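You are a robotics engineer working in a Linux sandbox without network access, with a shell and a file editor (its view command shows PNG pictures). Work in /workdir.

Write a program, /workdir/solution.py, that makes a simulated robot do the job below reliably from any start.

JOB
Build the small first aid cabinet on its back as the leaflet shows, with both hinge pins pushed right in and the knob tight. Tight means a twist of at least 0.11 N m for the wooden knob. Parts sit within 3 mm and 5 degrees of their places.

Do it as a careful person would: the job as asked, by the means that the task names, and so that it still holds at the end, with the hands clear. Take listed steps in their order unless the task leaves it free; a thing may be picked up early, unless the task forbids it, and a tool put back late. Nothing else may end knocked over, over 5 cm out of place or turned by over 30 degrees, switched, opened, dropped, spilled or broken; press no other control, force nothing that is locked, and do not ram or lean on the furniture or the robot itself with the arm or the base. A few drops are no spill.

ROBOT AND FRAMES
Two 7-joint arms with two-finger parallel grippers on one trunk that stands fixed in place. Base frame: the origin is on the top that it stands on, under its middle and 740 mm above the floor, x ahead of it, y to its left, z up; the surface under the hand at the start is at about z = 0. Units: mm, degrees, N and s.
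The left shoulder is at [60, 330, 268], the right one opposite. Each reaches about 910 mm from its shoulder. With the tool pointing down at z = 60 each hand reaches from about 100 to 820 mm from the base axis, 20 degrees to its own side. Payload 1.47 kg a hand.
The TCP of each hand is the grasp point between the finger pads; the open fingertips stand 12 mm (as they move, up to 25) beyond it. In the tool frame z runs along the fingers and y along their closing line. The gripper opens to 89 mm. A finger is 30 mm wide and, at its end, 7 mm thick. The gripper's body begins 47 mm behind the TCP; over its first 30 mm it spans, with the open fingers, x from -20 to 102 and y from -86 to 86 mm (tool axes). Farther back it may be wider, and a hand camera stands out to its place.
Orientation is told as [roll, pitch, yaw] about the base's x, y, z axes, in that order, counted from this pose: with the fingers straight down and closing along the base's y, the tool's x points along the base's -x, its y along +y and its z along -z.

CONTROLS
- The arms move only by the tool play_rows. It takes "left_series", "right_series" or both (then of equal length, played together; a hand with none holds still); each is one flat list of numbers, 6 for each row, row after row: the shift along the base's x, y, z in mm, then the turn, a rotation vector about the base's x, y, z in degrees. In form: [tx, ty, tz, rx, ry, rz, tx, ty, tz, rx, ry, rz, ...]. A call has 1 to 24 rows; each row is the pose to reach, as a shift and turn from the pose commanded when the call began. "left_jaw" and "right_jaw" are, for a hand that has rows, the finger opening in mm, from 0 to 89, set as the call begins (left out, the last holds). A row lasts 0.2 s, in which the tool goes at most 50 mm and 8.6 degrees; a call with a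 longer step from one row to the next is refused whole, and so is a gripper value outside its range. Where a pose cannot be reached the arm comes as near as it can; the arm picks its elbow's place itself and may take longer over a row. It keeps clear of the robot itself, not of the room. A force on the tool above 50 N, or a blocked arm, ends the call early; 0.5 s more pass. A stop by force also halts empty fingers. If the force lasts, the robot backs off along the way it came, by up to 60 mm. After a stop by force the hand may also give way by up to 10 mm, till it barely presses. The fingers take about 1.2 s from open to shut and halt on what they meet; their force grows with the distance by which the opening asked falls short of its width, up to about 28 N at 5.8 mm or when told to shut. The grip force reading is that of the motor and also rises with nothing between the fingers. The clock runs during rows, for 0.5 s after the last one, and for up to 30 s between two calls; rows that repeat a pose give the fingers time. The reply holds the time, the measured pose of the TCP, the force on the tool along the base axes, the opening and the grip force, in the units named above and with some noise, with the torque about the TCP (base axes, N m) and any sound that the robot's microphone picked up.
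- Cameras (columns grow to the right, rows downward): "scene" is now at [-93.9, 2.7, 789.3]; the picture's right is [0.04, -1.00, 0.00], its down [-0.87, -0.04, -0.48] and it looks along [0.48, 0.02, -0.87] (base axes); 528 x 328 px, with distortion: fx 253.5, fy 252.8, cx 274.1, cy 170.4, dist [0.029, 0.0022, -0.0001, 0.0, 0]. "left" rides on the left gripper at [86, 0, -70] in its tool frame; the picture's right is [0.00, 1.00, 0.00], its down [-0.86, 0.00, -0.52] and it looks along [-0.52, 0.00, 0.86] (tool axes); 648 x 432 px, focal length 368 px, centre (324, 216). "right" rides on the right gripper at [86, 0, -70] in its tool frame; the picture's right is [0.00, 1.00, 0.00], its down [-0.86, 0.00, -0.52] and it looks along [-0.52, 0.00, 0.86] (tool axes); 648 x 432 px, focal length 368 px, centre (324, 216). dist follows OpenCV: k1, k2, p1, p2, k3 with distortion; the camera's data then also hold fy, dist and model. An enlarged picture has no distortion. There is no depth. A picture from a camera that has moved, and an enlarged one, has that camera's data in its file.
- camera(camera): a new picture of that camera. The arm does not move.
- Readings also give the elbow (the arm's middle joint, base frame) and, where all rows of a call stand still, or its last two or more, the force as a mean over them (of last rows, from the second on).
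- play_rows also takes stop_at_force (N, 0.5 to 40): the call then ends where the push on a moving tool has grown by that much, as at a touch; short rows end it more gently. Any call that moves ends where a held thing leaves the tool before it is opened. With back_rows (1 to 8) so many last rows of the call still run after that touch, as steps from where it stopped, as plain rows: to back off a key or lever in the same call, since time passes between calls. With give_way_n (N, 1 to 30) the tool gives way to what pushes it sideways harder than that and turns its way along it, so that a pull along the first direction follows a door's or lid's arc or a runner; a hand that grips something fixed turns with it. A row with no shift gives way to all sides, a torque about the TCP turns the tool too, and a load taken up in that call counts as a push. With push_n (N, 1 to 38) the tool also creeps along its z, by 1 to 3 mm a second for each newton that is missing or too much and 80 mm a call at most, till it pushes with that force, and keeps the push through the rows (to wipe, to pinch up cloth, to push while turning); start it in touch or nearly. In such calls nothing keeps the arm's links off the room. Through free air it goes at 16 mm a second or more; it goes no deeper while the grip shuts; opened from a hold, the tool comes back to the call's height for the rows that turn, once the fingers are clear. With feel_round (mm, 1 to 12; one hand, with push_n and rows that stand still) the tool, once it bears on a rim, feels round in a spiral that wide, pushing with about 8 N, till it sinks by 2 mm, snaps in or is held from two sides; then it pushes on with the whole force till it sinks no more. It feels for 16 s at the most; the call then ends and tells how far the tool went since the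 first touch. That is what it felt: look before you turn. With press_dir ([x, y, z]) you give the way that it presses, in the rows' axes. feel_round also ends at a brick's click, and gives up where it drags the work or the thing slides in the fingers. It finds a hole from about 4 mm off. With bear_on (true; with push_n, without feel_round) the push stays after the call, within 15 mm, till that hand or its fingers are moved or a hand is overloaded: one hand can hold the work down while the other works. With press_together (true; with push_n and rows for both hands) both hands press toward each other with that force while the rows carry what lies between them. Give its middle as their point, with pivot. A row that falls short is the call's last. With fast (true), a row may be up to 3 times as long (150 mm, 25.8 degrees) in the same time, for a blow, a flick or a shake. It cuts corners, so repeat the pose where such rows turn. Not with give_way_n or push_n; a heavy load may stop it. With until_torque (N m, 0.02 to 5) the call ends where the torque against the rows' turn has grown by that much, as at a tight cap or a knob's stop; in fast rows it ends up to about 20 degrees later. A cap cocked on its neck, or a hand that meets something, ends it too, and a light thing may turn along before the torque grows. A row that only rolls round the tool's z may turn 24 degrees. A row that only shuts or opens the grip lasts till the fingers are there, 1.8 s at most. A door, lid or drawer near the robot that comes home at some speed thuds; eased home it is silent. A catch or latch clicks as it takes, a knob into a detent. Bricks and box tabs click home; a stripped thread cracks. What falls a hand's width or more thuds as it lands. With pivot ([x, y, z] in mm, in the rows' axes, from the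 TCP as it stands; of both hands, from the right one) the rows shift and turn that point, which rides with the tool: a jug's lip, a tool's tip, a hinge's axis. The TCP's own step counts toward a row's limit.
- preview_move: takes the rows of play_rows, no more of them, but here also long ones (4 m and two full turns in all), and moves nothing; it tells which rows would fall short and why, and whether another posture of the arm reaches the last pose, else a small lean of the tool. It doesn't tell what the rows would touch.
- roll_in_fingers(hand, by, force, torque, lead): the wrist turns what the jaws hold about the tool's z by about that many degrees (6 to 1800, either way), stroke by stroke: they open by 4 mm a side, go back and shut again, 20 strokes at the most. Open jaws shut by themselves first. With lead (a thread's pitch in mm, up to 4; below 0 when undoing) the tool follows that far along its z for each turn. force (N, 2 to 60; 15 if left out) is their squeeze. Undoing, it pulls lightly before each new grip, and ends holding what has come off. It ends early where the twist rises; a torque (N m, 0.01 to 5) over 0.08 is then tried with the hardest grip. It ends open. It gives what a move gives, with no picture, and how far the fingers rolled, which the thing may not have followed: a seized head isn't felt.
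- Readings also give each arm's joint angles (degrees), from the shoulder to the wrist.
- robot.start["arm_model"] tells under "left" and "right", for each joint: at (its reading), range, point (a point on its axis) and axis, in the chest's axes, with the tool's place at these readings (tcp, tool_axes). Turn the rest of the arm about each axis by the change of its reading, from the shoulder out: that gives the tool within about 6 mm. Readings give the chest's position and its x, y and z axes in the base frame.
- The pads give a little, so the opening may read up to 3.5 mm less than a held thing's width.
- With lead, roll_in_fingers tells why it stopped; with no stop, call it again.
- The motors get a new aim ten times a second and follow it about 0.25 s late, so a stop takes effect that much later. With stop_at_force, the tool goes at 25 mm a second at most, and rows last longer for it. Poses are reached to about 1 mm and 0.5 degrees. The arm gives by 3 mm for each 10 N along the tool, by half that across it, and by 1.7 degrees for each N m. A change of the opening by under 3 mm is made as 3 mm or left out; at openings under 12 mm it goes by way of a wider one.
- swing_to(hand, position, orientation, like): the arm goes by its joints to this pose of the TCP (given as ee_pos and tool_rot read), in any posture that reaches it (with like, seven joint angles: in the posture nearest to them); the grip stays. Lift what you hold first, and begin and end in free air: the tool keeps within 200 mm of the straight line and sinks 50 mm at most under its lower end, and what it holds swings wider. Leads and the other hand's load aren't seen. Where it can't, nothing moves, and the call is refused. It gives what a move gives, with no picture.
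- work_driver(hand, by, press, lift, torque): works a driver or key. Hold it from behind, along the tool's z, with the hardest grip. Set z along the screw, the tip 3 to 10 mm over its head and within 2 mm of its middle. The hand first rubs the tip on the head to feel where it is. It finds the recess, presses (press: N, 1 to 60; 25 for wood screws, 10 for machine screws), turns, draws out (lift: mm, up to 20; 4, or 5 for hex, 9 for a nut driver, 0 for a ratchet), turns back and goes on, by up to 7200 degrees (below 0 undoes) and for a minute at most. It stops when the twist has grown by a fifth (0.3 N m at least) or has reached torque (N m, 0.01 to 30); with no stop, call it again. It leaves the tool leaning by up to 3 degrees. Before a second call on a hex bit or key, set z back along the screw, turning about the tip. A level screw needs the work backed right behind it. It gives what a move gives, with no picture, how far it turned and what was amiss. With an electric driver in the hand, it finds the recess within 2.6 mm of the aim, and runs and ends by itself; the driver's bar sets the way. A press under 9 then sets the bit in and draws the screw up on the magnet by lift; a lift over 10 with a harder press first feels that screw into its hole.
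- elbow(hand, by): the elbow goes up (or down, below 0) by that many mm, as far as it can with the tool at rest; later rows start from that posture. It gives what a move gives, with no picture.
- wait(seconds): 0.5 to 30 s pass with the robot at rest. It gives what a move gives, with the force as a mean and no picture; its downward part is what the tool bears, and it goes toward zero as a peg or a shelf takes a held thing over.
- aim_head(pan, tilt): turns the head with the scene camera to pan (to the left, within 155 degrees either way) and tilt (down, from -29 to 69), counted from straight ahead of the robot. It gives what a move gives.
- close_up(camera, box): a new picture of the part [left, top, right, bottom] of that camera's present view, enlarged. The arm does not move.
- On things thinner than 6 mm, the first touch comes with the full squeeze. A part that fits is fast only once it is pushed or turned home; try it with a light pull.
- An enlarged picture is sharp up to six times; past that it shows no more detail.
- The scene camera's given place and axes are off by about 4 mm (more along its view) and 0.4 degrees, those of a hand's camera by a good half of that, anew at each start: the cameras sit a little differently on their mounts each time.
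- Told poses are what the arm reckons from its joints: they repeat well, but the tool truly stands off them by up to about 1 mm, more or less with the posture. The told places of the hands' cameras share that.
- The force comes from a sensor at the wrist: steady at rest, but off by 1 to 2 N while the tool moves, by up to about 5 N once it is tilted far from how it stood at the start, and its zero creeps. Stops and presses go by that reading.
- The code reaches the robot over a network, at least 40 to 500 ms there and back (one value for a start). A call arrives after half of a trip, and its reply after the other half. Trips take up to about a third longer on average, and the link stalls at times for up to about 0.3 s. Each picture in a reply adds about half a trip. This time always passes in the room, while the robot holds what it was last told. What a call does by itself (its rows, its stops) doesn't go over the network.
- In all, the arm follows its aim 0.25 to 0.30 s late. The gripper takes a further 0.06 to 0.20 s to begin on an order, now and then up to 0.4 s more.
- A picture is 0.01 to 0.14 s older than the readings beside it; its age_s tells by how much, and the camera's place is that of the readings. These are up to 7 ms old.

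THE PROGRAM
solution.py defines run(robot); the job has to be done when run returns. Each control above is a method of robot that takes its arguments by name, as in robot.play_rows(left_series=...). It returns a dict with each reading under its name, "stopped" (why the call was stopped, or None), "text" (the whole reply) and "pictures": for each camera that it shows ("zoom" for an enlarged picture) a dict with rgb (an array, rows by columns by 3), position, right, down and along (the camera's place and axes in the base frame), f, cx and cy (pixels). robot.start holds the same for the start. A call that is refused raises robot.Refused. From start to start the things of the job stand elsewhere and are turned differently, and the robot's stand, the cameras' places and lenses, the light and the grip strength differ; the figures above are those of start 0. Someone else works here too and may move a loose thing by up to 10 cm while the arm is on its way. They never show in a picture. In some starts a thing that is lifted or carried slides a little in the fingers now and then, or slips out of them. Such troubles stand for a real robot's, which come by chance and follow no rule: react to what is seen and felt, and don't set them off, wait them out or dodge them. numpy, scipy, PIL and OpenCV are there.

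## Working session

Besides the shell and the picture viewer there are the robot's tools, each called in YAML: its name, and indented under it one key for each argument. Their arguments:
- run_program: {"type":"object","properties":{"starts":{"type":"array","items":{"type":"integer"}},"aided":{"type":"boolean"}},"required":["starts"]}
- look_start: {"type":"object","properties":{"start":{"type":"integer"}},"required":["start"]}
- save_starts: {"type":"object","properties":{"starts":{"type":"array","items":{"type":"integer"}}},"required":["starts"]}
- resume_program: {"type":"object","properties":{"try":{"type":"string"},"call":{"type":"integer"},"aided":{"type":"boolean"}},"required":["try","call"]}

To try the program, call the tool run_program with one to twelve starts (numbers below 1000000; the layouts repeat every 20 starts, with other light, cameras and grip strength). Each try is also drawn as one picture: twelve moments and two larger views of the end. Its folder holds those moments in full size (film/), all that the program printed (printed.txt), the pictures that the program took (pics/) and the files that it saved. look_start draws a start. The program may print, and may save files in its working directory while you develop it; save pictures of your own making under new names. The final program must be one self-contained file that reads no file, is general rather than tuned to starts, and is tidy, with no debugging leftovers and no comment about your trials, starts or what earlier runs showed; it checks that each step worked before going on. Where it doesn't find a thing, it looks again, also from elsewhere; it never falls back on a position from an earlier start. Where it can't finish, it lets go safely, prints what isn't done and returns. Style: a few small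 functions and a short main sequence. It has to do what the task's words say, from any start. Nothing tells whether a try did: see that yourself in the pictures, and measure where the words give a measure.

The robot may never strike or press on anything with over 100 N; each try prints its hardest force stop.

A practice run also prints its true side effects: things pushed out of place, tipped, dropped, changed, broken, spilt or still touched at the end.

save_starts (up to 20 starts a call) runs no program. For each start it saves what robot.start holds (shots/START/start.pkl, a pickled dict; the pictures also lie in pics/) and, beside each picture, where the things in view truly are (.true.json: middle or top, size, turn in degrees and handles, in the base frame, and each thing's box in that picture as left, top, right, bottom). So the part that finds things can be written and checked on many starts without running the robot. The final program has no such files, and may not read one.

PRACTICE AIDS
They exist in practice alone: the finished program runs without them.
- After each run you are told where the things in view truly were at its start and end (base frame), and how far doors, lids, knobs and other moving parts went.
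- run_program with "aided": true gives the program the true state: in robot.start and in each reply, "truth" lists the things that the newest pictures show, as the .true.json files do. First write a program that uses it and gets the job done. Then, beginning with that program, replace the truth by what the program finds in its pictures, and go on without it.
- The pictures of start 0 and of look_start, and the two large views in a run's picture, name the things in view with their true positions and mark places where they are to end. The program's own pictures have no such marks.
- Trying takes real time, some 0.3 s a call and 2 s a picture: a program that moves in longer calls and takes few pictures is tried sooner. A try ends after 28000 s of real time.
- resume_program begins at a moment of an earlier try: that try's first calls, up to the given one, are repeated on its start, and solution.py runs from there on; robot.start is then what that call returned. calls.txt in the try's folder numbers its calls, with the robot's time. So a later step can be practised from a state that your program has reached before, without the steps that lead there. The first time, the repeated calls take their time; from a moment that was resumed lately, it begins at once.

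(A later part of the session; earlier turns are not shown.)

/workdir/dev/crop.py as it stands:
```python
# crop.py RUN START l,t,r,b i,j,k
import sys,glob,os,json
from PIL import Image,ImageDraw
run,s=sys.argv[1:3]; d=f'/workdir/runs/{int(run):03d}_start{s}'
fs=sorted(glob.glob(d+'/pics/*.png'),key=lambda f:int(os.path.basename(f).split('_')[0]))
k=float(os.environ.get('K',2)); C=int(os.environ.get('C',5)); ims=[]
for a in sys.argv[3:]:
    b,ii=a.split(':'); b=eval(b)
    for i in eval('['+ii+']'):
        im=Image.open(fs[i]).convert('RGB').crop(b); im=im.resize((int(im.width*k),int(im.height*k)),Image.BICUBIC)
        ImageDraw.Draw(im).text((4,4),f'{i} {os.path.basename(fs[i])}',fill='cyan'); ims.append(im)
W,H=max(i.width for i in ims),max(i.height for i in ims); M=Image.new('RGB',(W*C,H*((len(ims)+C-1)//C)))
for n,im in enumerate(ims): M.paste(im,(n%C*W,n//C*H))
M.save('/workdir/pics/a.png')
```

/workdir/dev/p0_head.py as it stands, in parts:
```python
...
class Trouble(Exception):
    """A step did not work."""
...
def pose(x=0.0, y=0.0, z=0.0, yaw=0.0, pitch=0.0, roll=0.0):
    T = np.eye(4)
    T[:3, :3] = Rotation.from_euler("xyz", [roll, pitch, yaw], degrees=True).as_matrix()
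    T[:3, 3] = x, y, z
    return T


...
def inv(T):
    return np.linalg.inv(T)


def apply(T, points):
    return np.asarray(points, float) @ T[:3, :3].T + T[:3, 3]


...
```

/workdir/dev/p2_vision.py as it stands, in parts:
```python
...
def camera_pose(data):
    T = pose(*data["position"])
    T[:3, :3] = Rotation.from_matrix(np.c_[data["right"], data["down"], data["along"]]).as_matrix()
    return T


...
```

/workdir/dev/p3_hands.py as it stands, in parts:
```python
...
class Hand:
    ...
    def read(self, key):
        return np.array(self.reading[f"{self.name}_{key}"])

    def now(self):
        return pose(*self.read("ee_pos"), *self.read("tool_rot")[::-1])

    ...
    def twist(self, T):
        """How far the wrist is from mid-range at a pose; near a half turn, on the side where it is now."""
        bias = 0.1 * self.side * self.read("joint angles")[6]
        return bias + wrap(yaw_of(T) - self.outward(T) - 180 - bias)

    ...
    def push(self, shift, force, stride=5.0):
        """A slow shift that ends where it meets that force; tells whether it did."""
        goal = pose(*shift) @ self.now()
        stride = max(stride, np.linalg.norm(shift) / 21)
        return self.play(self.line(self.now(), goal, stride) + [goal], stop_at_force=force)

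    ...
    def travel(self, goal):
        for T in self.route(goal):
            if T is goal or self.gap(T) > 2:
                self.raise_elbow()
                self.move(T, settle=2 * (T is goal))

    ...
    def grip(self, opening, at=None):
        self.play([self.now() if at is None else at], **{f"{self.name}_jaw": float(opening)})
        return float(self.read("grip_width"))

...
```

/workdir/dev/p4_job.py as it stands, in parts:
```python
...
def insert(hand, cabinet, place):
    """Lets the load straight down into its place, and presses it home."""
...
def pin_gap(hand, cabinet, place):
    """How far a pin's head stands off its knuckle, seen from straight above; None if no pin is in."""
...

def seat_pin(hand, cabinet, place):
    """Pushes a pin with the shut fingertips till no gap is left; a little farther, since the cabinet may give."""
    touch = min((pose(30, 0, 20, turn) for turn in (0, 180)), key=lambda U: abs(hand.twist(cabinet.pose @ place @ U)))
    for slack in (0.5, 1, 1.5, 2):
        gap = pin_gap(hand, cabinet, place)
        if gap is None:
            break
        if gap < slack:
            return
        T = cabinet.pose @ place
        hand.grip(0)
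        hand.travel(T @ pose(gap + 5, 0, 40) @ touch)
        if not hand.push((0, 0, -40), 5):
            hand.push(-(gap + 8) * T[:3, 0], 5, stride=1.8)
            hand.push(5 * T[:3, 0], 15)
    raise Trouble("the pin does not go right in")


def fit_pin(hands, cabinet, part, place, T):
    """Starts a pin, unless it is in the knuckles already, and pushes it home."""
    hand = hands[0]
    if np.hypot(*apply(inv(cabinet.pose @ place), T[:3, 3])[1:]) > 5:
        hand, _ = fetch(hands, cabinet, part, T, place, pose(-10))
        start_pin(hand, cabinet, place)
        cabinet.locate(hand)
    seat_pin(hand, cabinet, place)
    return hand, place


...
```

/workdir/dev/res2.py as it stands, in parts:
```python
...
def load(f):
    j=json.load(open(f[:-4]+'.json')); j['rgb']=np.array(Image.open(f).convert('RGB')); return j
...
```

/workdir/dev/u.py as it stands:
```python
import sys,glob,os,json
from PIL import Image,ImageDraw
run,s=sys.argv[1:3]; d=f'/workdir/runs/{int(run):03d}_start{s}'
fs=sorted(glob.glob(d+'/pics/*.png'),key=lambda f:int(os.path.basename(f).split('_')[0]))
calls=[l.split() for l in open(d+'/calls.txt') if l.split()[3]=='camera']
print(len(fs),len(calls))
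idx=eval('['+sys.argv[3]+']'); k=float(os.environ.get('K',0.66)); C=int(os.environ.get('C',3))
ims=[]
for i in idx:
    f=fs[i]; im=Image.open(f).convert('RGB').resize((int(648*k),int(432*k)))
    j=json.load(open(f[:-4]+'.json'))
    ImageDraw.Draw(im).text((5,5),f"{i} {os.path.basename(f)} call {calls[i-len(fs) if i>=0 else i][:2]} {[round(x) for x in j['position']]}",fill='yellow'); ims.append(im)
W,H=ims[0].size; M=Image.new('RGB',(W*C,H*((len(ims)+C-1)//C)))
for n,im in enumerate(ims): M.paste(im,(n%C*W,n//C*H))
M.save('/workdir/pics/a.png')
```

View /workdir/pics/a.png

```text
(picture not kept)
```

```bash
sed -n 76,205p /workdir/solution.py; sed -n 770,1031p /workdir/solution.py
```

```text
# Weights of red, green and blue under which a material is brighter than what is around it.
PALE, RED, SHADED_RED, GREEN = (0.5, 0.5, 0), (1.5, -1.5, 0), (0.7, -1, -1), (-0.5, 1, 0)
SHADED_PALE, BRASS, STEEL, SHINY = (2, 0, -2), (0, 1, -1.5), (-0.2, 0, 1), (1, 0, -0.4)


def edge(a, b, out, tint, gap=4.0):
    """Rows of [point, tangent, outward direction, tint] along a straight edge."""
    a, b = np.array(a, float), np.array(b, float)
    count = max(2, round(np.linalg.norm(b - a) / gap))
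    points = a + (b - a) * ((np.arange(count) + 1) / (count + 1))[:, None]
    return np.c_[points, np.tile(np.r_[unit(b - a), out, tint], (count, 1))]


def outline(corners, z=0.0, tint=PALE, gap=4.0):
    """The rim of a level face, anticlockwise round the material."""
    corners = np.c_[corners, np.full(len(corners), z)]
    return np.vstack([edge(a, b, np.cross(unit(b - a), (0, 0, 1)), tint, gap)
                      for a, b in zip(corners, np.roll(corners, -1, 0))])


def rectangle(length, width, x=0.0, y=0.0):
    return [(x + i * length / 2, y + j * width / 2) for i, j in ((-1, -1), (1, -1), (1, 1), (-1, 1))]


def block(length, width, top, foot, x=0.0, y=0.0):
    return [(x - length / 2, y - width / 2, foot), (x + length / 2, y + width / 2, top)]


class Shape:
    """What shows of a part (fixed edges, and contours that depend on the eye) and what it hides."""

    def __init__(self, edges, blocks, contours=()):
        self.edges = np.vstack([np.zeros((0, 12)), *edges])
        self.blocks, self.contours = np.array(blocks, float), contours

    def seen_from(self, eye):
        return np.vstack([self.edges, *(contour(eye) for contour in self.contours)])


def board(length, thick, height, cuts=(), cut_width=13, cut_depth=5, extra=()):
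    """A board on edge, with grooves or notches at the given places in its +y face."""
    corners = rectangle(length, thick)
    for x in sorted(cuts, reverse=True):
        a, b, c, d = rectangle(cut_width, cut_depth, x, (thick - cut_depth) / 2)
        corners[-1:-1] = c, b, a, d
    return Shape([outline(corners, gap=3)], [block(length, thick, 0, -height), *extra])


def turned(profile, tint, frame=np.eye(4)):
    """The contour, for any eye, of a round piece given by (radius, z) from foot to top."""
    profile = np.array(profile, float)
    normals = unit(np.diff(profile, axis=0))[:, ::-1] * (1, -1)
    angles = np.linspace(0, 2 * np.pi, 36, endpoint=False)
    radial = np.c_[np.cos(angles), np.sin(angles), 0 * angles]

    def contour(eye):
        eye = apply(inv(frame), eye)
        facing = [n[0] * (radial @ eye - r) + n[1] * (eye[2] - z) > 0 for (r, z), n in zip(profile, normals)]
        rows = []
        for i, (r, z) in enumerate(profile[1:-1]):
            n = normals[i] + normals[i + 1]
            rim = np.c_[r * radial + (0, 0, z), np.cross((0, 0, 1), radial), n[0] * radial + (0, 0, n[1]), [tint] * 36]
            rows.append(rim[facing[i] != facing[i + 1]])
        for (r, z), (r2, z2), n in zip(profile, profile[1:], normals):
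            cosine = (r * n[0] - n[1] * (eye[2] - z)) / (n[0] * np.hypot(*eye[:2]) + 1e-9)
            for turn in (-1, 1) if abs(cosine) < 1 else ():
                out = pose(yaw=np.degrees(np.arctan2(eye[1], eye[0]) + turn * np.arccos(cosine)))[:3, 0]
                rows.append(edge(r * out + (0, 0, z), r2 * out + (0, 0, z2), out, tint, gap=1.5))
        return carried(frame, np.vstack(rows))
    return contour


def bar(length, width, height):
    """The contour, for any eye above it, of a red square bar with shaded ends."""
    rim = outline(rectangle(length, width), tint=RED, gap=3)
    rim[rim[:, 6] != 0, 9:] = SHADED_RED

    def contour(eye):
        rows = rim.copy()
        rows[np.sum((eye - rim[:, :3]) * rim[:, 6:9], 1) > 0, 2] -= height
        return rows
    return contour


def carried(T, rows):
    return np.c_[apply(T, rows[:, :3]), rows[:, 3:6] @ T[:3, :3].T, rows[:, 6:9] @ T[:3, :3].T, rows[:, 9:]]


END_X, SHELF_X, RAIL_X, SIDE_Y = (-126, 126), (-42, 42), (-100, -16, 68), 83
GROOVES = END_X + SHELF_X
MORTISES = [rectangle(41, 13, x, y)[::-1] for x in (-85, 85) for y in (-SIDE_Y, SIDE_Y)]

PANEL = Shape([outline(c) for c in [rectangle(280, 190), *MORTISES]], [block(280, 190, 0, -12)])
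PANEL_CORNER = Shape([edge((-100, -95, 0), (100, -95, 0), (0, -1, 0), PALE),
                      edge((140, -80, -12), (140, 95, -12), (1, 0, 0), SHADED_PALE)], PANEL.blocks)
HINGE_SIDE = board(280, 12, 66, GROOVES + RAIL_X, extra=[block(18, 14, 12, -18, x, -13) for x in (-131, 131)])
PLAIN_SIDE = board(280, 12, 66, GROOVES + tuple(-x for x in RAIL_X))
END_BOARD = board(163, 12, 66)
SHELF = board(163, 12, 58, [0], 10, 4)
DIVIDER = board(79, 9, 50)
RAIL = Shape([], [block(163, 12, 0, -12)], [bar(163, 12, 12)])
CROSS = [apply(pose(yaw=yaw), (x, y, 0))[:2] for yaw in (0, 90, 180, 270) for x, y in ((33, -11), (33, 11), (11, 11))]
DOOR = Shape([outline(rectangle(280, 178)), outline(rectangle(200, 104)[::-1]), outline(CROSS, 12, GREEN),
              *(edge((x + 9 * s, -90, 2), (x + 9 * s, -97, 2), (s, 0, 0), SHINY, 1)
                for x in (-112.5, 112.5) for s in (-1, 1))],
             [*(block(280, 37, 0, -12, 0, y) for y in (-70.5, 70.5)), *(block(40, 178, 0, -12, x) for x in (-120, 120)),
              block(66, 22, 12, 0), block(22, 66, 12, 0),
              *(block(18, 36, 2, -12, x, -85) for x in (-112.5, 112.5))])
KNUCKLES = Shape([edge((x - 8, -103, 72), (x + 8, -103, 72), (0, -1, 0), BRASS, 1) for x in (-131, 131)], PANEL.blocks)
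BORE = Shape([outline([4.2 * pose(yaw=-yaw)[:2, 0] for yaw in range(0, 360, 20)])], [block(12, 12, 0, -16)])
UPENDED = pose(z=-30, pitch=180)
KNOB = Shape([], [block(21, 21, -4, -14), block(12, 12, -14, -30)],
             [turned([(0, -14), (15, -14), (15, -4), (0, 0)], RED), turned([(0, -30), (9, -30), (9, -14)], RED),
              lambda eye: carried(UPENDED, BORE.edges if unit(eye)[2] < -0.5 else BORE.edges[:0])])
PIN = Shape([], [block(14, 8, 4, -6, 7.5)],
            [turned([(0, 0), (5, 0), (6, 1), (6, 14), (5, 15), (0, 15)], BRASS, pose(pitch=90)),
             turned([(0, -39), (1, -39), (2, -35), (2, 0)], STEEL, pose(pitch=90))])
SHEET = carried(pose(pitch=-60), outline(rectangle(308, 420, 154), gap=20))


def joined(parts):
    """One shape from (shape, pose) pairs that stand square to each other."""
    edges, blocks = [], []
    for shape, T in parts:
        edges.append(carried(T, shape.edges))
        blocks.extend(np.sort(apply(T, shape.blocks), axis=1))
    return Shape(edges, blocks)


# ---------------------------------------------------------------- seeing


def hand_points():
    """Points on the outside of a hand that is ready to grip a rail."""
    heights = np.r_[-21:35:4, 35:43, 60]
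    widths = np.interp(heights, [-25, -18, 12, 16, 35, 42, 60], [18, 25, 25, 30, 46, 63, 56])
    flanks = [(x * (15 if z < 12 else 18), s * y, z)
              for x in (-1, 0, 1) for s in (-1, 1) for y, z in zip(widths, heights)]
    return flanks + list(itertools.product(range(-102, 0, 10), range(-40, 41, 10), [45]))


def grasp_at(part, turn, pitch=0, roll=0):
    """The hand's pose from the part's. It leans about the fingertips, which must keep off the table."""
    rise = np.sin(np.radians(np.abs([pitch, roll]))) @ (15, 11) * (part.shape in (RAIL, KNOB))
    return pose(part.grasp[0], 0, part.grasp[1] - 25 + rise, 0, pitch, roll) @ pose(z=25, yaw=turn)


def way(leaflet, cabinet, part, T, goal):
    """The corners of a low way: up from T, through the part's gates, round, and on to above the goal."""
    gates, corners = [leaflet.before(cabinet.pose @ pose(*gate)) for gate in part.gates], [T]
    if cabinet.covers(T[:3, 3] * (1, 1, 0)):
        gates = [pose(*gates[-1][:3, 3], yaw_of(T))]
    elif cabinet.covers(np.linspace(T[:3, 3], gates[0][:3, 3]) * (1, 1, 0)):
        del gates[:-1]
    for gate in gates:
        corners.append(gate @ pose(yaw=180 * (abs(wrap(yaw_of(gate) - yaw_of(corners[-1]))) > 90)))
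    corners[0] = pose(*T[:2, 3], max(gates[0][2, 3], T[2, 3] + 10), yaw_of(T))
    goal = cabinet.pose @ goal
    return corners + [pose(*spot[:2, 3], gates[-1][2, 3], yaw_of(goal)) for spot in (gates[-1], goal)]


def straddle(hand, cabinet, part, T, grasp):
    """Lowers the open fingers round a part after a last look; gives the pose at which that showed it."""
    hand.grip(part.width + 10)
    hand.travel(T @ grasp @ LAST_LOOK)
    pic, screens = hand.look(), cabinet.screens()
    T, like = fit(part.shape, T, [pic], TOPPLED if toppled(T) else LOOSE, screens)
    if like < 0.35 and likeness(part.shape, T, pic, screens, np.max) < 0.85:  # the short ends alone may be faint
        raise Trouble(f"the {part.name} is not where it was seen")
    hand.move(T @ grasp @ pose(z=55))
    hand.push(-55 * (T @ grasp)[:3, 2], 6)
    if hand.gap(T @ grasp) > 2.5:
        raise Blocked(f"the fingers met something beside the {part.name}")
    return T


def take(hand, cabinet, part, T, grasp):
    T = straddle(hand, cabinet, part, T, grasp)
    if abs(hand.grip(0, T @ grasp) - part.width) > 2:
        hand.grip(part.width + 10)
        part.last = T
        raise Trouble(f"the fingers missed the {part.name}")
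    held = inv(hand.now()) @ T
    hand.held = pose(held[0, 3], 0, held[2, 3], 180 * (held[1, 1] < 0), np.degrees(np.arctan2(-held[2, 0], held[2, 2])))
    hand.part = part


def slide_of_board(hand):
    """How far a board has slid down in the fingers: the lower it hangs, the narrower it looks between them."""
    if hand.held[2, 3] < 5:  # anything else is held by the fingertips, where that does not show
        return 0
    heights = np.arange(-14, 12, 2)
    across, light = hand.light_across_fingers(heights)
    between = np.maximum.accumulate(~light, 1) & np.maximum.accumulate(~light[:, ::-1], 1)[:, ::-1]
    spans = np.ptp(across) * np.mean(light & between, 1) / (70 - heights)
    return min(hand.part.width / max(np.percentile(spans, 75), 0.01) - 70 + hand.held[2, 3], 40)


def carry(hand, corners):
    """Takes the load slowly through the corners, and higher if it is seen to have slid or meets something."""
    lift = 0
    for corner in corners:
        hand.raise_elbow()
        for _ in range(14):
            goal = pose(z=lift) @ corner @ inv(hand.held)
            if hand.gap(goal) < 2:
                break
            path = hand.line(hand.now(), goal, 6, 6)[:22]
            met = hand.play(path + path[-1:], stop_at_force=15 if corner is corners[0] else 4)
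            while (slid := slide_of_board(hand) - lift) > 5 or met:
                rise = max(1.25 * slid, 4)  # one end may hang lower still
                hand.push((0, 0, rise), 15)
                lift, met = lift + rise, False
        else:
            raise Trouble(f"the {hand.part.name} does not get through")


def feasible(hand, cabinet, part, path):
    """Whether a hand has room to grip a part at the first pose of a path, and gets along it."""
    opening = part.width + 10
    return (not cabinet.covers(apply(path[0], hand_points())) and hand.room([path[0] @ LAST_LOOK], opening) > ROOM
            and hand.reaches(opening, *path))


def manners(hands, cabinet, part, T, place, aside):
    """Yields the (hand, part's pose, grasp, turned place) by which a part can be brought:
    a deep grip, the nearer hand, upright and with the least twist first."""
    hands = sorted(hands, key=lambda hand: distance(T, hand.shoulder))
    rolls = (0, 8, -8) if part.shape is RAIL else (0,)
    rises = (0, 20) if part.grasp[1] < -5 else (0,)
    lies = [pose(*T[:3, 3], yaw) for yaw in (90, 50, 15)] if part.shape is KNOB else [T]
    for rise, roll, (hand, other), pitch, lie in itertools.product(rises, rolls, (hands, hands[::-1]), PITCHES, lies):
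        other.park()
        ways = [(pose(z=rise) @ grasp_at(part, turn, pitch, roll), P, way(hand.leaflet, cabinet, part, lie, P @ aside))
                for turn in (0, 180) for P in (place @ pose(yaw=same) for same in part.alike)]
        for grasp, P, corners in sorted(ways, key=lambda w: max(abs(hand.twist(U @ w[0])) for U in w[2])):
            if feasible(hand, cabinet, part, [U @ grasp for U in [lie, *corners]]):
                yield hand, lie, grasp, P


def fetch(hands, cabinet, part, T, place, aside=np.eye(4)):
    """Brings a part to above and aside of its place. Gives the hand, and the place turned as the part is held."""
    for hand, lie, grasp, P in itertools.islice(manners(hands, cabinet, part, T, place, aside), 8):
        with suppress(Blocked):
            take(hand, cabinet, part, lie, grasp)
        if hand.part:
            hand.way = way(hand.leaflet, cabinet, part, hand.now() @ hand.held, P @ aside)
            carry(hand, hand.way)
            return hand, P
    if part.shape in (RAIL, PIN):
        rake(hands, cabinet, part, T)
    raise Trouble(f"no hand can bring the {part.name} from where it lies")


def rake(hands, cabinet, part, T):
    """Slides a part away from the cabinet or the robot: a rail with the hand leaning far over, a pin end to end."""
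    holds = [(side, grasp_at(part, turn, roll=side * angle))
             for angle in (13, 17, 21, 25, 28) for side in (1, -1) for turn in (0, 180)]
    if part.shape is PIN:
        part, holds = replace(part, width=54), [(side, pose(-12, -9 * side, 18, 90 * side)) for side in (1, -1)]
    for (side, grasp), stroke, (hand, other) in itertools.product(holds, (35, 15), (hands, hands[::-1])):
        other.park()
        shift = -side * stroke * level(T)[:3, 1]
        end = pose(*shift) @ T @ grasp
        if feasible(hand, cabinet, part, [T @ grasp, end, pose(z=160) @ end]):
            with suppress(Blocked):
                take(hand, cabinet, part, T, grasp)
                hand.push(shift, 8)
                return hand.let_go()


def put_back(hand):
    """Sets what the hand holds down, if it can where it came from."""
    with suppress(Trouble):
        if hand.part:
            load, back = hand.now() @ hand.held, hand.way[::-1]
            back = back[np.argmin([distance(load, U[:3, 3]) for U in back]):]
            carry(hand, [pose(z=max((back[0] - load)[2, 3], 0)) @ load, *back])
    if hand.part:
        hand.push((0, 0, 20 - hand.now()[2, 3]), 5)
        hand.let_go()


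# ---------------------------------------------------------------- putting things in

def line_up(hand, cabinet, view):
    """Brings the cabinet's pose up to date with a look past the load; gives the picture."""
    hand.grip(0)
    hand.move(view, stride=8)
    pic = hand.look()
    if not cabinet.refit(hand, pic):
        raise Trouble("the cabinet is not where it was seen")
    return pic


def sight_board(hand):
    """A board that has slid far down in the fingers may also have gone lengthwise; this allows for that."""
    slid = slide_of_board(hand)
    if slid > 18:
        load, pic = hand.now() @ hand.held @ pose(z=-slid), hand.look()
        T, like = max((fit(hand.part.shape, load @ pose(x, 0, z), [pic], (4, 0.3, 2, 0.05, 0.5, 0.3))
                       for x in range(-20, 21, 5) for z in (-4, 0, 4, 8)), key=lambda f: f[1])
        if like > 0.55:
            hand.held = hand.held @ pose(apply(inv(load), T[:3, 3])[0])


def touch_down(hand, rest, force=2):
    """Lowers the load till it rests at a pose; that tells how low it hangs, even if it has slid in the fingers."""
    hand.shift_load(pose(z=max(hand.offset(rest)[2], 12)) @ rest, stride=8)
    if not hand.push((0, 0, -hand.offset(rest)[2] - 6), force, stride=1.8):
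        raise Trouble(f"the {hand.part.name} meets nothing")
    hand.held = pose(z=-hand.offset(rest)[2]) @ hand.held


def probe(hand, mouth, tries=35):
    """Pecks at the likeliest spots round a pose till the load sinks; each miss makes its surroundings less likely."""
    spots = np.mgrid[-3.4:3.5:0.2, -2:2.1:0.2, -0.8:0.81:0.2].reshape(3, -1).T
    odds = np.exp(-0.5 * np.sum((spots / (1.0, 0.6, 0.25)) ** 2, axis=1))
    for _ in range(tries):
        x, y, yaw = spots[odds.argmax()]
        hand.peck(mouth @ pose(x, y, 2.5, yaw) @ inv(hand.held), (0, 0, -7.5), 2)
        now = hand.offset(mouth)
        if now[2] < -3.5:
            return True
        odds *= 1 - 0.85 * np.exp(-0.5 * np.sum(((spots - now[[0, 1, 5]]) / (0.5, 0.4, 0.3)) ** 2, axis=1))
    return False


def insert(hand, cabinet, place):
    """Lets the load straight down into its place, and presses it home."""
    part = hand.part
    for _ in range(2):
        view = inv(cabinet.pose) @ hand.now()
        line_up(hand, cabinet, hand.now() @ pose(-22, 0, 8))
        sight_board(hand)
        target = cabinet.pose @ place
        touch_down(hand, target @ pose(0, 4, part.depth))
        if probe(hand, target @ pose(z=part.depth)):
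            hand.push((0, 0, -hand.offset(target)[2] - 4), 8)
            if -1.7 < hand.offset(target)[2] < 2:
                return
        hand.push((0, 0, part.depth + 10 - hand.offset(target)[2]), 15)
        hand.move(cabinet.pose @ view, stride=8)
    raise Trouble(f"the {part.name} does not go in")


def check(hand, cabinet, part, place):
    """Looks from one side, if need be also from the other, whether the part sits in its place."""
    hand.grip(60)
    over, screens = pose(z=20) @ hand.now(), cabinet.screens()
    for side in np.array([60, -60]) * np.sign(apply(inv(over), cabinet.pose[:3, 3])[1]):
        hand.move(over @ pose(y=side))
        pic = hand.look()
        cabinet.parts.append((part.shape, place))
        cabinet.refit(hand, pic)
        T, _ = fit(part.shape, cabinet.pose @ place, [pic], (1.5, 1.5, 1, 0.05, 0.3, 0.5), screens, reach=2)
        if likeness(part.shape, T, pic, screens, np.max) > 0.5:
            return
        cabinet.parts.pop()
    raise Trouble(f"the {part.name} is not in its place")


def fit_board(hands, cabinet, part, place, T):
    beside = pose(y=30 * (len(cabinet.parts) < 3))  # a side would hide its own mortises
    hand, place = fetch(hands, cabinet, part, T, place, beside)
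    insert(hand, cabinet, place)
    hand.let_go()
    return hand, place


def fit_door(hands, cabinet, part, place, T):
    """With the door ajar and aslant, one knuckle feels for the side's; then the other comes down and the door shuts."""
    def hinged(x, lift, ajar=14, slant=0):
        knuckle = pose(121.5, -97, 72)
        return cabinet.pose @ knuckle @ pose(x, roll=ajar) @ pose(z=lift, pitch=slant) @ inv(knuckle) @ place

    hand, _ = fetch(hands, cabinet, part, T, place, pose(y=18))
    touch_down(hand, cabinet.pose @ place @ pose(y=18), force=5)
    hand.push((0, 0, 15), 15)
    hand.shift_load(hinged(-3.5, 20, slant=3), stride=8)
    if hand.push(-15 * hinged(0, 0)[:3, 2], 3, stride=2.2) or not hand.push(9 * cabinet.pose[:3, 0], 2, stride=1.2):
        raise Trouble("the door's knuckle does not find the side's")
    x = apply(inv(cabinet.pose) @ hand.now() @ hand.held, (121.5, -97, -6))[0] - 121.5
    rows = [*(hinged(x + 0.4, 5, slant=slant) for slant in (2.5, 2, 1.5, 1, 0.5, 0, 0)),
            *(hinged(x - 0.5, lift) for lift in (4, 3, 2, 1)),
            *(hinged(x - 0.5, 1, ajar) for ajar in range(12, -1, -2))]
    hand.play([U @ inv(hand.held) for U in rows], stop_at_force=8)
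    hand.push((0, 0, -4), 4, stride=1.2)
    if hand.offset(cabinet.pose @ place)[2] > 2:
        raise Trouble("the door does not lie flat")
    hand.let_go()
    return hand, place
```

```bash
cd /workdir/dev; cat off.py | head -40; cat res2.py; cat x15.py; cat > /tmp/f.py <<'E'
import sys; sys.path.insert(0,'/workdir/dev')
from off import *
def show(run,s,C,idx,place):
    d=f'/workdir/runs/{run:03d}_start{s}'
    fs=sorted(glob.glob(d+'/pics/*.png'),key=lambda f:int(os.path.basename(f).split('_')[0]))
    j=json.load(open([f for f in fs[:3] if 'right' in f][0][:-4]+'.json'))
    for i in idx:
        j=json.load(open(fs[i][:-4]+'.json')); cam=camera_pose(j)
        # tool from camera: camera at (-86,0,70) in hand frame
        a=np.array(j['along']); dn=np.array(j['down'])
        z=-(0.857*a-0.515*dn); x=(0.515*a+0.857*dn)
        tcp=np.array(j['position'])+86*x-70*z
        P=C@place
        print(s,i,np.round(apply(inv(P),tcp),1),'z axis',np.round(P[:3,:3].T@z,3),'x',np.round(P[:3,:3].T@x,3))
show(95,353,pose(404,-68,12,-97),range(123,132),pose(140,-97,72))
show(95,353,pose(404,-68,12,-97),range(145,150),pose(-140,-97,72,180))
show(94,347,pose(385,47,12,-87),range(124,130),pose(140,-97,72))
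show(94,347,pose(393,53,12,-90),range(159,167),pose(-140,-97,72,180))
E
python3 /tmp/f.py
```

```text
# offline helpers for unaided runs
import sys,glob,os,json,subprocess,numpy as np
from PIL import Image,ImageDraw
exec(''.join(open(f).read() for f in 'p0_head.py p1_shapes.py p2_vision.py p3_hands.py p4_job.py'.split()))
np.set_printoptions(precision=2,suppress=True,linewidth=200)
def loadu(run_,s,built):
    subprocess.run(['python3','res2.py',str(run_),str(s),str(built)],capture_output=True)
    ns=dict(globals()); exec(open('state.py').read(),ns)
    class R: start=None
    l,r,c=ns['restored'](R); d=f'/workdir/runs/{run_:03d}_start{s}'
    fs=sorted(glob.glob(d+'/pics/*.png'),key=lambda f:int(os.path.basename(f).split('_')[0]))
    tool=np.diag([-1.,1,-1,1]); told=np.eye(4); told[:3,3]=86,0,-70
    told[:3,:3]=np.c_[[0,1,0],[-np.cos(np.radians(31)),0,-np.sin(np.radians(31))],[-np.sin(np.radians(31)),0,np.cos(np.radians(31))]]
    def P(i,h=44.4):
        f=fs[i]; j=json.load(open(f[:-4]+'.json')); j['rgb']=np.array(Image.open(f).convert('RGB'))
        now=camera_pose(j)@inv(tool@told)
        fingers=[block(34,18,47,-14,0,s*(h+8)) for s in (-1,1)]+[block(36,28,47,8,0,s*(h+13)) for s in (-1,1)]
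        return Picture(j,now@(l if 'left' in f else r).mount,[(now,np.array(fingers))])
    return P,c
def crop(p,shape,T,screens=(),r=30,k=6):
    c=p.project(apply(T,shape.blocks[0].mean(0))); x,y=int(c[0])-r,int(c[1])-r
    im=Image.fromarray(p.rgb.astype(np.uint8)).crop((x,y,x+2*r,y+2*r)).resize((2*r*k,2*r*k),Image.BICUBIC); d=ImageDraw.Draw(im)
    for u,v in (p.project(apply(T,edges_in_view(p,shape,T,screens)[:,:3]))+.5-(x,y))*k: d.ellipse((u-1,v-1,u+1,v+1),fill='lime')
    return im
def mont(ims,C,out="a"):
    W,H=ims[0].size; M=Image.new('RGB',(W*C,H*((len(ims)+C-1)//C)))
    for n,im in enumerate(ims): M.paste(im,(n%C*W,n//C*H))
    M.save('/workdir/pics/a.png')
import pickle
HERE='/workdir/dev'
def overlay(p,shape,T,screens=(),k=1,im=None):
    im=im or Image.fromarray(p.rgb.astype(np.uint8)).resize((int(648*k),int(432*k))); d=ImageDraw.Draw(im)
    for u,v in (p.project(apply(T,edges_in_view(p,shape,T,screens)[:,:3]))+.5)*k: d.ellipse((u-.7,v-.7,u+.7,v+.7),fill='lime')
    return im
# res2.py RUN START NBUILT -> state.py from an unaided run's pictures
import sys,glob,os,json,numpy as np
from PIL import Image
exec(''.join(open(f).read() for f in 'p0_head.py p1_shapes.py p2_vision.py p3_hands.py p4_job.py'.split()))
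run_,s,built=map(int,sys.argv[1:4]); d=f'/workdir/runs/{run_:03d}_start{s}'
fs=sorted(glob.glob(d+'/pics/*.png'),key=lambda f:int(os.path.basename(f).split('_')[0]))
def load(f):
    j=json.load(open(f[:-4]+'.json')); j['rgb']=np.array(Image.open(f).convert('RGB')); return j
tool=np.diag([-1.,1,-1,1]); told=np.eye(4); told[:3,3]=86,0,-70
told[:3,:3]=np.c_[[0,1,0],[-np.cos(np.radians(31)),0,-np.sin(np.radians(31))],[-np.sin(np.radians(31)),0,np.cos(np.radians(31))]]
mounts={}
for name in ('right','left'):
    L=[load(f) for f in fs if name in f]
    M=tool@told
    def P(j,M=M):
        now=camera_pose(j)@inv(tool@told); h=44.4
        fingers=[block(34,18,47,-14,0,s*(h+8)) for s in (-1,1)]+[block(36,28,47,8,0,s*(h+13)) for s in (-1,1)]
        return Picture(j,now@M,[(now,np.array(fingers))]),now
    T=sightings(PANEL,12,P(L[1])[0],0.5)[0]
    if abs(wrap(yaw_of(T)+90))>90: T=T@pose(yaw=180)
    pics=[P(j)[0] for j in L[2:8]]
    e,T=fit_mount(PANEL,T,pics); print(name,as_step(e).round(2),[round(likeness(PANEL,T,p),2) for p in pics])
    M=M@e; pic,now=P(L[8],M); across=np.arange(-14,14,0.05)
    red=pic.colours(pic.project(apply(now,[[(-15,y,-18) for y in across]])))[...,0]; light=red>1.5*np.percentile(red,10)+11
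    dy=across[~light[0]][[0,-1]].mean(); print(dy); mounts[name]=(pose(y=-dy)@M).tolist()
open('state.py','w').write(f'''
def restored(robot):
    hs=[]; LF=Leaflet()
    for name in ('left','right'):
        h=Hand.__new__(Hand); h.robot,h.name,h.side=robot,name,1 if name=='left' else -1
        h.shoulder=np.array([60,330*h.side]); h.reading=robot.start; h.mount=np.array({mounts}[name]); h.part=h.held=h.way=None; h.leaflet=LF; hs.append(h)
    c=Cabinet(); c.pose=pose({T[0,3]},{T[1,3]},12,{yaw_of(T)}); c.parts+=[(s[2].shape,s[3]) for s in STEPS[:{built}]]
    return hs[0],hs[1],c
''')

def _run(robot):
    left,right,cabinet=restored(robot); hands=(right,left); h=right
    cabinet.pose=pose(316,-18,12,-89.7)
    h.part=PIN_PART; h.held=inv(pose(17.8,0,22.1,0)); place=STEPS[11][3]; h.way=[h.now()@h.held]
    start_pin(h,cabinet,place); persist(hands, lambda attempt: add(hands, cabinet, STEPS[11], 2, attempt+1), 4)
353 123 [21.2 11.6 62.5] z axis [0.01 0.   1.  ] x [ 1.   -0.01 -0.01]
353 124 [56.8  0.7 18.8] z axis [-0.01  0.    1.  ] x [ 1.   -0.01  0.01]
353 125 [51.5  0.  19.1] z axis [-0.  0.  1.] x [ 1.   -0.01  0.  ]
353 126 [46.5  0.1 19. ] z axis [-0.01  0.    1.  ] x [ 1.   -0.01  0.01]
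353 127 [41.4  0.3 18.9] z axis [-0.01  0.    1.  ] x [ 1.   -0.01  0.01]
353 128 [36.2  0.3 19.3] z axis [-0.01  0.    1.  ] x [ 1.   -0.01  0.01]
353 129 [31.2  0.7 19.1] z axis [-0.01  0.    1.  ] x [ 1.   -0.01  0.01]
353 130 [27.6  0.4 18.8] z axis [-0.  0.  1.] x [ 1.   -0.01  0.  ]
353 131 [23.   0.1 19.1] z axis [-0.  0.  1.] x [ 1.   -0.01  0.  ]
353 145 [-33.1 -13.3  67.8] z axis [ 0.17 -0.01  0.98] x [-0.98  0.01  0.17]
353 146 [62.6 -2.2 21.3] z axis [0.17 0.   0.98] x [-0.98  0.01  0.17]
353 147 [57.6 -2.  20.9] z axis [0.17 0.   0.98] x [-0.98  0.01  0.17]
353 148 [52.4 -2.1 21. ] z axis [0.17 0.   0.98] x [-0.98  0.01  0.17]
353 149 [50.7 -2.1 20.9] z axis [0.17 0.   0.98] x [-0.98  0.01  0.17]
347 124 [31.1 22.8 63.4] z axis [-0. -0.  1.] x [1.   0.02 0.  ]
347 125 [66.4 11.1 20.6] z axis [-0.   -0.01  1.  ] x [1.   0.02 0.  ]
347 126 [61.4 11.1 21.6] z axis [-0. -0.  1.] x [1.   0.02 0.  ]
347 127 [56.3 11.4 21.6] z axis [-0.   -0.01  1.  ] x [1.   0.02 0.  ]
347 128 [51.7 11.4 21.6] z axis [-0. -0.  1.] x [1.   0.02 0.  ]
347 129 [51.1 11.2 21.3] z axis [-0.   -0.01  1.  ] x [1.   0.02 0.  ]
347 159 [-37.3 -12.1  61.1] z axis [-0.   -0.01  1.  ] x [-1.  0. -0.]
347 160 [58.9 -0.8 18.6] z axis [ 0. -0.  1.] x [-1.    0.01  0.  ]
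347 161 [53.5 -1.1 18.5] z axis [ 0. -0.  1.] x [-1.    0.01  0.  ]
347 162 [48.3 -1.2 18.5] z axis [ 0. -0.  1.] x [-1.  0.  0.]
347 163 [43.3 -1.3 18.6] z axis [ 0. -0.  1.] x [-1.    0.01  0.  ]
347 164 [38.5 -1.5 18.5] z axis [ 0. -0.  1.] x [-1.    0.01  0.  ]
347 165 [33.3 -1.2 18.5] z axis [ 0. -0.  1.] x [-1.    0.01  0.  ]
347 166 [27.7 -1.3 18.7] z axis [ 0. -0.  1.] x [-1.    0.01  0.  ]
```

```bash
cd /workdir/dev; K=1.7 C=6 python3 crop.py 95 353 "240,120,410,382:142,143,144,137,145,149"; cp /workdir/pics/a.png /workdir/pics/b.png;  K=1.7 C=6 python3 crop.py 94 347 "240,120,410,382:158,159,160,162,163,166"; python3 -c "
from PIL import Image
a=Image.open('/workdir/pics/b.png');b=Image.open('/workdir/pics/a.png');M=Image.new('RGB',(a.width,a.height*2));M.paste(a,(0,0));M.paste(b,(0,a.height));M.save('/workdir/pics/a.png')"
```

```text
(no output)
```

View /workdir/pics/a.png

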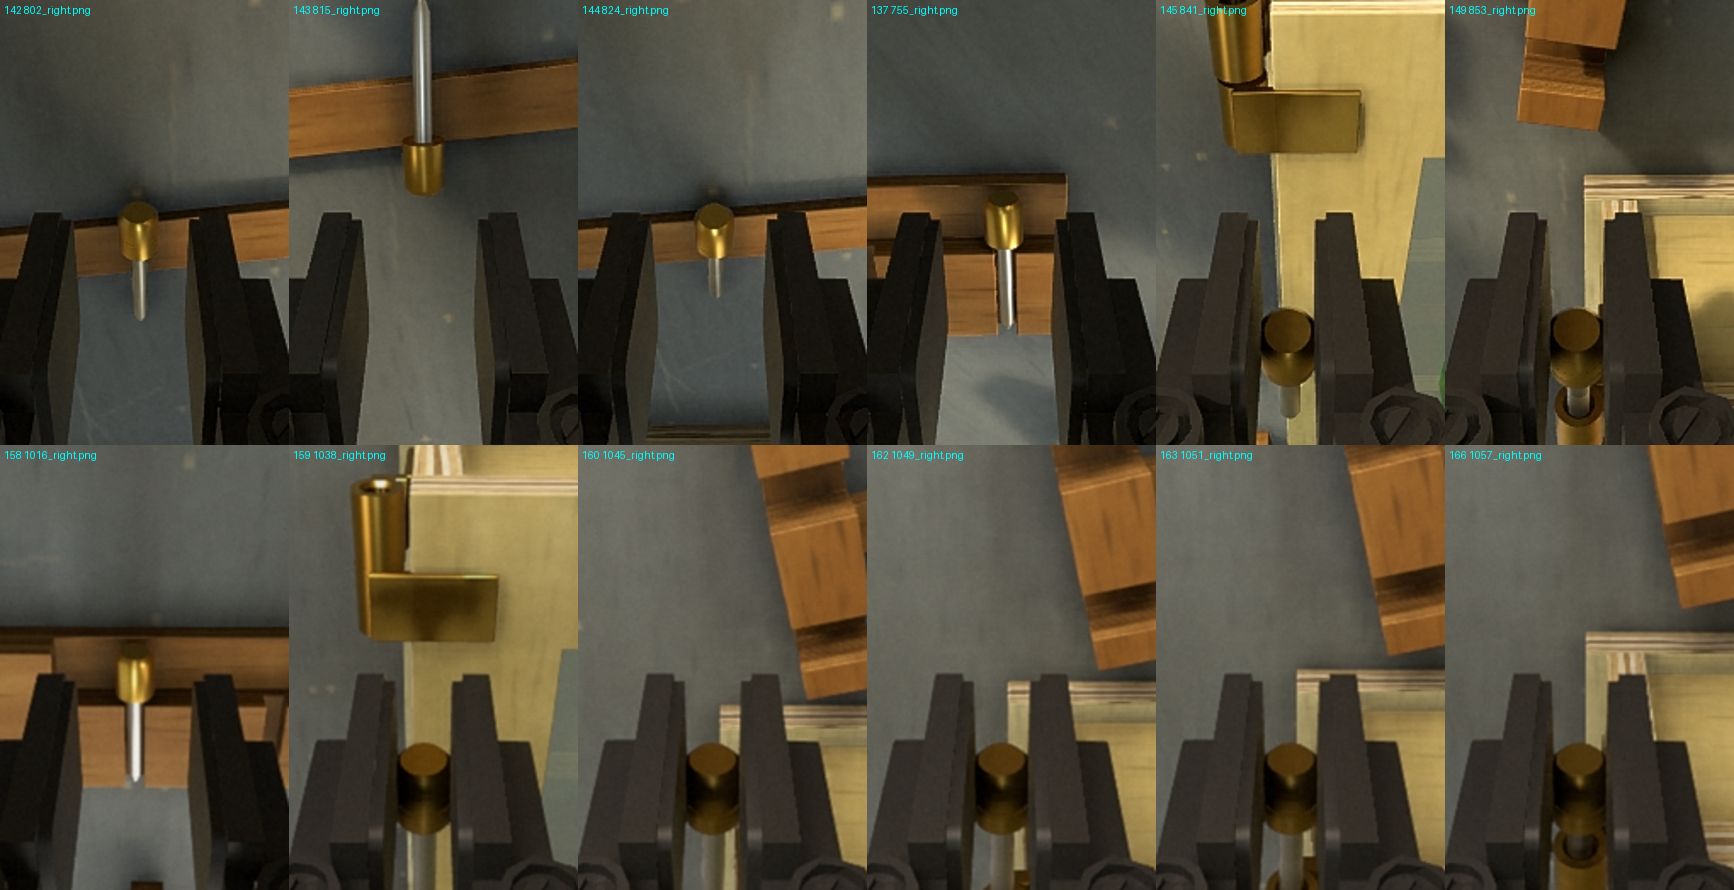

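```bash
cd /workdir/dev; cat /tmp/ed.py; cat mk.sh; cat devtools.py | head -60; cat > /tmp/e.py <<'E'
from ed import *
s=open('/workdir/dev/p4_job.py').read()
old=s[s.index('def seat_pin('):s.index('def fit_pin(')]
new='''def press_pin(hand, home, axis):
    """Presses a pin towards its home and a little farther, since the cabinet may give.
    As long as it is far out it hangs down and may jam; rubbing its head upward frees it."""
    def out():
        return (hand.now() - home)[:3, 3] @ axis

    for _ in range(4):
        if not hand.push(-(out() + 3) * axis, 5, stride=1.8) or out() < 12:
            break
        hand.push((0, 0, 6) - 1.5 * axis, 3, stride=1.2)
    hand.push(5 * axis, 15)


def seat_pin(hand, cabinet, place):
    """Pushes a pin with the shut fingertips till no gap is left."""
    touch = min((pose(30, 0, 20, turn) for turn in (0, 180)), key=lambda U: abs(hand.twist(cabinet.pose @ place @ U)))
    for slack in (0.5, 1, 1.5, 2):
        gap = pin_gap(hand, cabinet, place)
        if gap is None:
            break
        if gap < slack:
            return
        T, hangs = cabinet.pose @ place, gap > 15
        hand.grip(0)
        hand.travel(T @ pose(gap + 5 + 3 * hangs, 0, 40) @ touch)
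        if not hand.push((0, 0, -40 - 20 * hangs), 5):
            press_pin(hand, T @ touch, T[:3, 0])
    raise Trouble("the pin does not go right in")


'''
open('/workdir/dev/p4_job.py','w').write(s.replace(old,new))
E
PYTHONPATH=/tmp python3 /tmp/e.py; K=0.3 python3 u.py 94 347 130; python3 - <<'E'
import glob,os
for d,i in (('/workdir/runs/094_start347',130),('/workdir/runs/095_start353',150)):
    fs=glob.glob(d+'/pics/*.png'); calls=[l.split() for l in open(d+'/calls.txt') if l.split()[3]=='camera']
    print(calls[i-len(fs)])
E
```

```text
def edit(fn,*pairs):
    s=open(fn).read()
    for a,b in zip(pairs[::2],pairs[1::2]):
        assert s.count(a)==1,(s.count(a),a)
        s=s.replace(a,b)
    open(fn,'w').write(s)
def redef(fn,name,new):
    """replace a top-level def or a method"""
    import re
    s=open(fn).read(); m=re.search(r'^( *)def '+name+r'\(',s,re.M); ind=m[1]
    e=re.search(r'\n\n+(?= {0,%d}\S)'%len(ind),s[m.start():]); end=m.start()+e.start() if e else len(s.rstrip('\n'))
    s=s[:m.start()]+new.strip('\n')+s[end:] if new.strip() else s[:m.start()]+s[end:].lstrip('\n')
    open(fn,'w').write(s)
#!/bin/bash
# mk.sh [extra files]: builds solution.py
cd /workdir/dev; cat p[0-9]_*.py "$@" > ../solution.py; python3 -m py_compile ../solution.py && rm -rf ../__pycache__

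# ---- dev only
import pickle as _pk, functools as _ft, time as _time
np.set_printoptions(precision=2,suppress=True,linewidth=200)
PICS=[]; FITS=[]; _LOG=open('log.txt','w'); _T=[0]
def log(*a): print(f'{_T[0]:7.1f}',*a,file=_LOG); _LOG.flush()
def say(*a): log(*a); print(f'{_T[0]:.0f}',*a)
import warnings; warnings.simplefilter('ignore')
def xyy(T): return np.r_[T[:3,3],Rotation.from_matrix(T[:3,:3]).as_euler('xyz',degrees=True)]
def from_xyy(v): return pose(*v[:3],v[5],v[4],v[3])
def _name(shape): return next((k for k,v in globals().items() if v is shape),'joined')
_look=Hand.look
def _lk(self,*a,**k):
    rb=self.robot; got={}
    class R:
        def camera(s,**k): got.update(rb.camera(**k)); return got
    self.robot=R()
    try: p=_look(self,*a,**k)
    finally: self.robot=rb
    t=got.get('truth'); t=t['things'] if isinstance(t,dict) else t
    PICS.append(dict(jpg=cv2.imencode('.png',p.rgb.astype(np.uint8))[1] if 0 else None,f=p.f,cx=p.centre[0]+.5,cy=p.centre[1]+.5,camera=p.camera.copy(),screens=p.screens,hand=self.name,tool=self.now(),t=self.reading['t'],truth=t,
        held=self.held if self.part else None,part=self.part and self.part.name))
    p.n=len(PICS)-1; log('PIC',p.n,self.name,xyy(self.now()))
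    if self.part and t:
        H=self.now()@self.held; b=self.part.shape.blocks; lo,hi=b[:,0].min(0),b[:,1].max(0)
        c=[x for x in t if self.part.name.split()[-1] in x['name']]
        if c:
            x=min(c,key=lambda x:np.linalg.norm(x['centre']-H[:3,3]))
            log('  INHAND',self.part.name,p.n,apply(inv(H),x['centre']).round(1),'tilt',x['tilt'])
    return p
Hand.look=_lk
_fit=fit
def fit(shape,guess,pics,spread,screens=(),reach=4.0):
    T,like=_fit(shape,guess,pics,spread,screens,reach); pic=pics[-1]
    import sys; who=sys._getframe(1).f_code.co_name
    if who[0]!='<' and who not in ('pinpoint','glimpses'):
        log('  FIT',who,_name(shape),'pic',pic.n,'moved',as_step(inv(guess)@T),f'like {like:.2f}','->',xyy(T))
        FITS.append(dict(who=who,shape=_name(shape),n=pic.n,guess=guess,T=T,like=like,spread=spread,screens=screens,reach=reach,built=len(_CAB[0].parts)))
    elif like>.55 and who not in ('pinpoint','glimpses'): log('     cand',_name(shape),pic.n,f'{like:.2f}',xyy(T).round(1))
    return T,like
_play=Hand.play
def _pl(self,poses,**o):
    jaw=None
    try: return _play(self,poses,**o)
    finally:
        _T[0]=self.reading['t']; _N[0]+=1
        extra=[l for l in self.reading['text'].split('\n') if l and not l.startswith(('left_','right_','chest','head ','t:','stopped','truth')) and 'joints allow' not in l]
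        log(f"{self.name[0]} n={len(poses)}",'' if jaw is None else f'jaw={jaw}',o or '','goal',xyy(poses[-1]),'err',as_step(inv(poses[-1])@self.now()),'F',self.read('contact_force'),'M',self.read('ft_torque'),'w',self.read('grip_width'),'q7',self.read('joint angles')[6],(self.reading['stopped'] or '').replace('approached as far as the arm can','')[:170],*[e[:200] for e in extra])
Hand.play=_pl; _N=[0]; _CAB=[]
_ci=Cabinet.__init__
def _cin(self): _ci(self); _CAB.append(self)
Cabinet.__init__=_cin
def _tinit(self,*a): Exception.__init__(self,*a); (log if isinstance(self,Blocked) else say)('TROUBLE',*a)
Trouble.__init__=_tinit
_reaches=Hand.reaches
def _rc(self,opening,goal,*f):
    r=_reaches(self,opening,goal,*f)
    if not r: log('  no reach',self.name,xyy(goal))
    return r
_room=Hand.room
180 177
['668', '1149.1', 's', 'camera']
['798', '1625.9', 's', 'camera']
```

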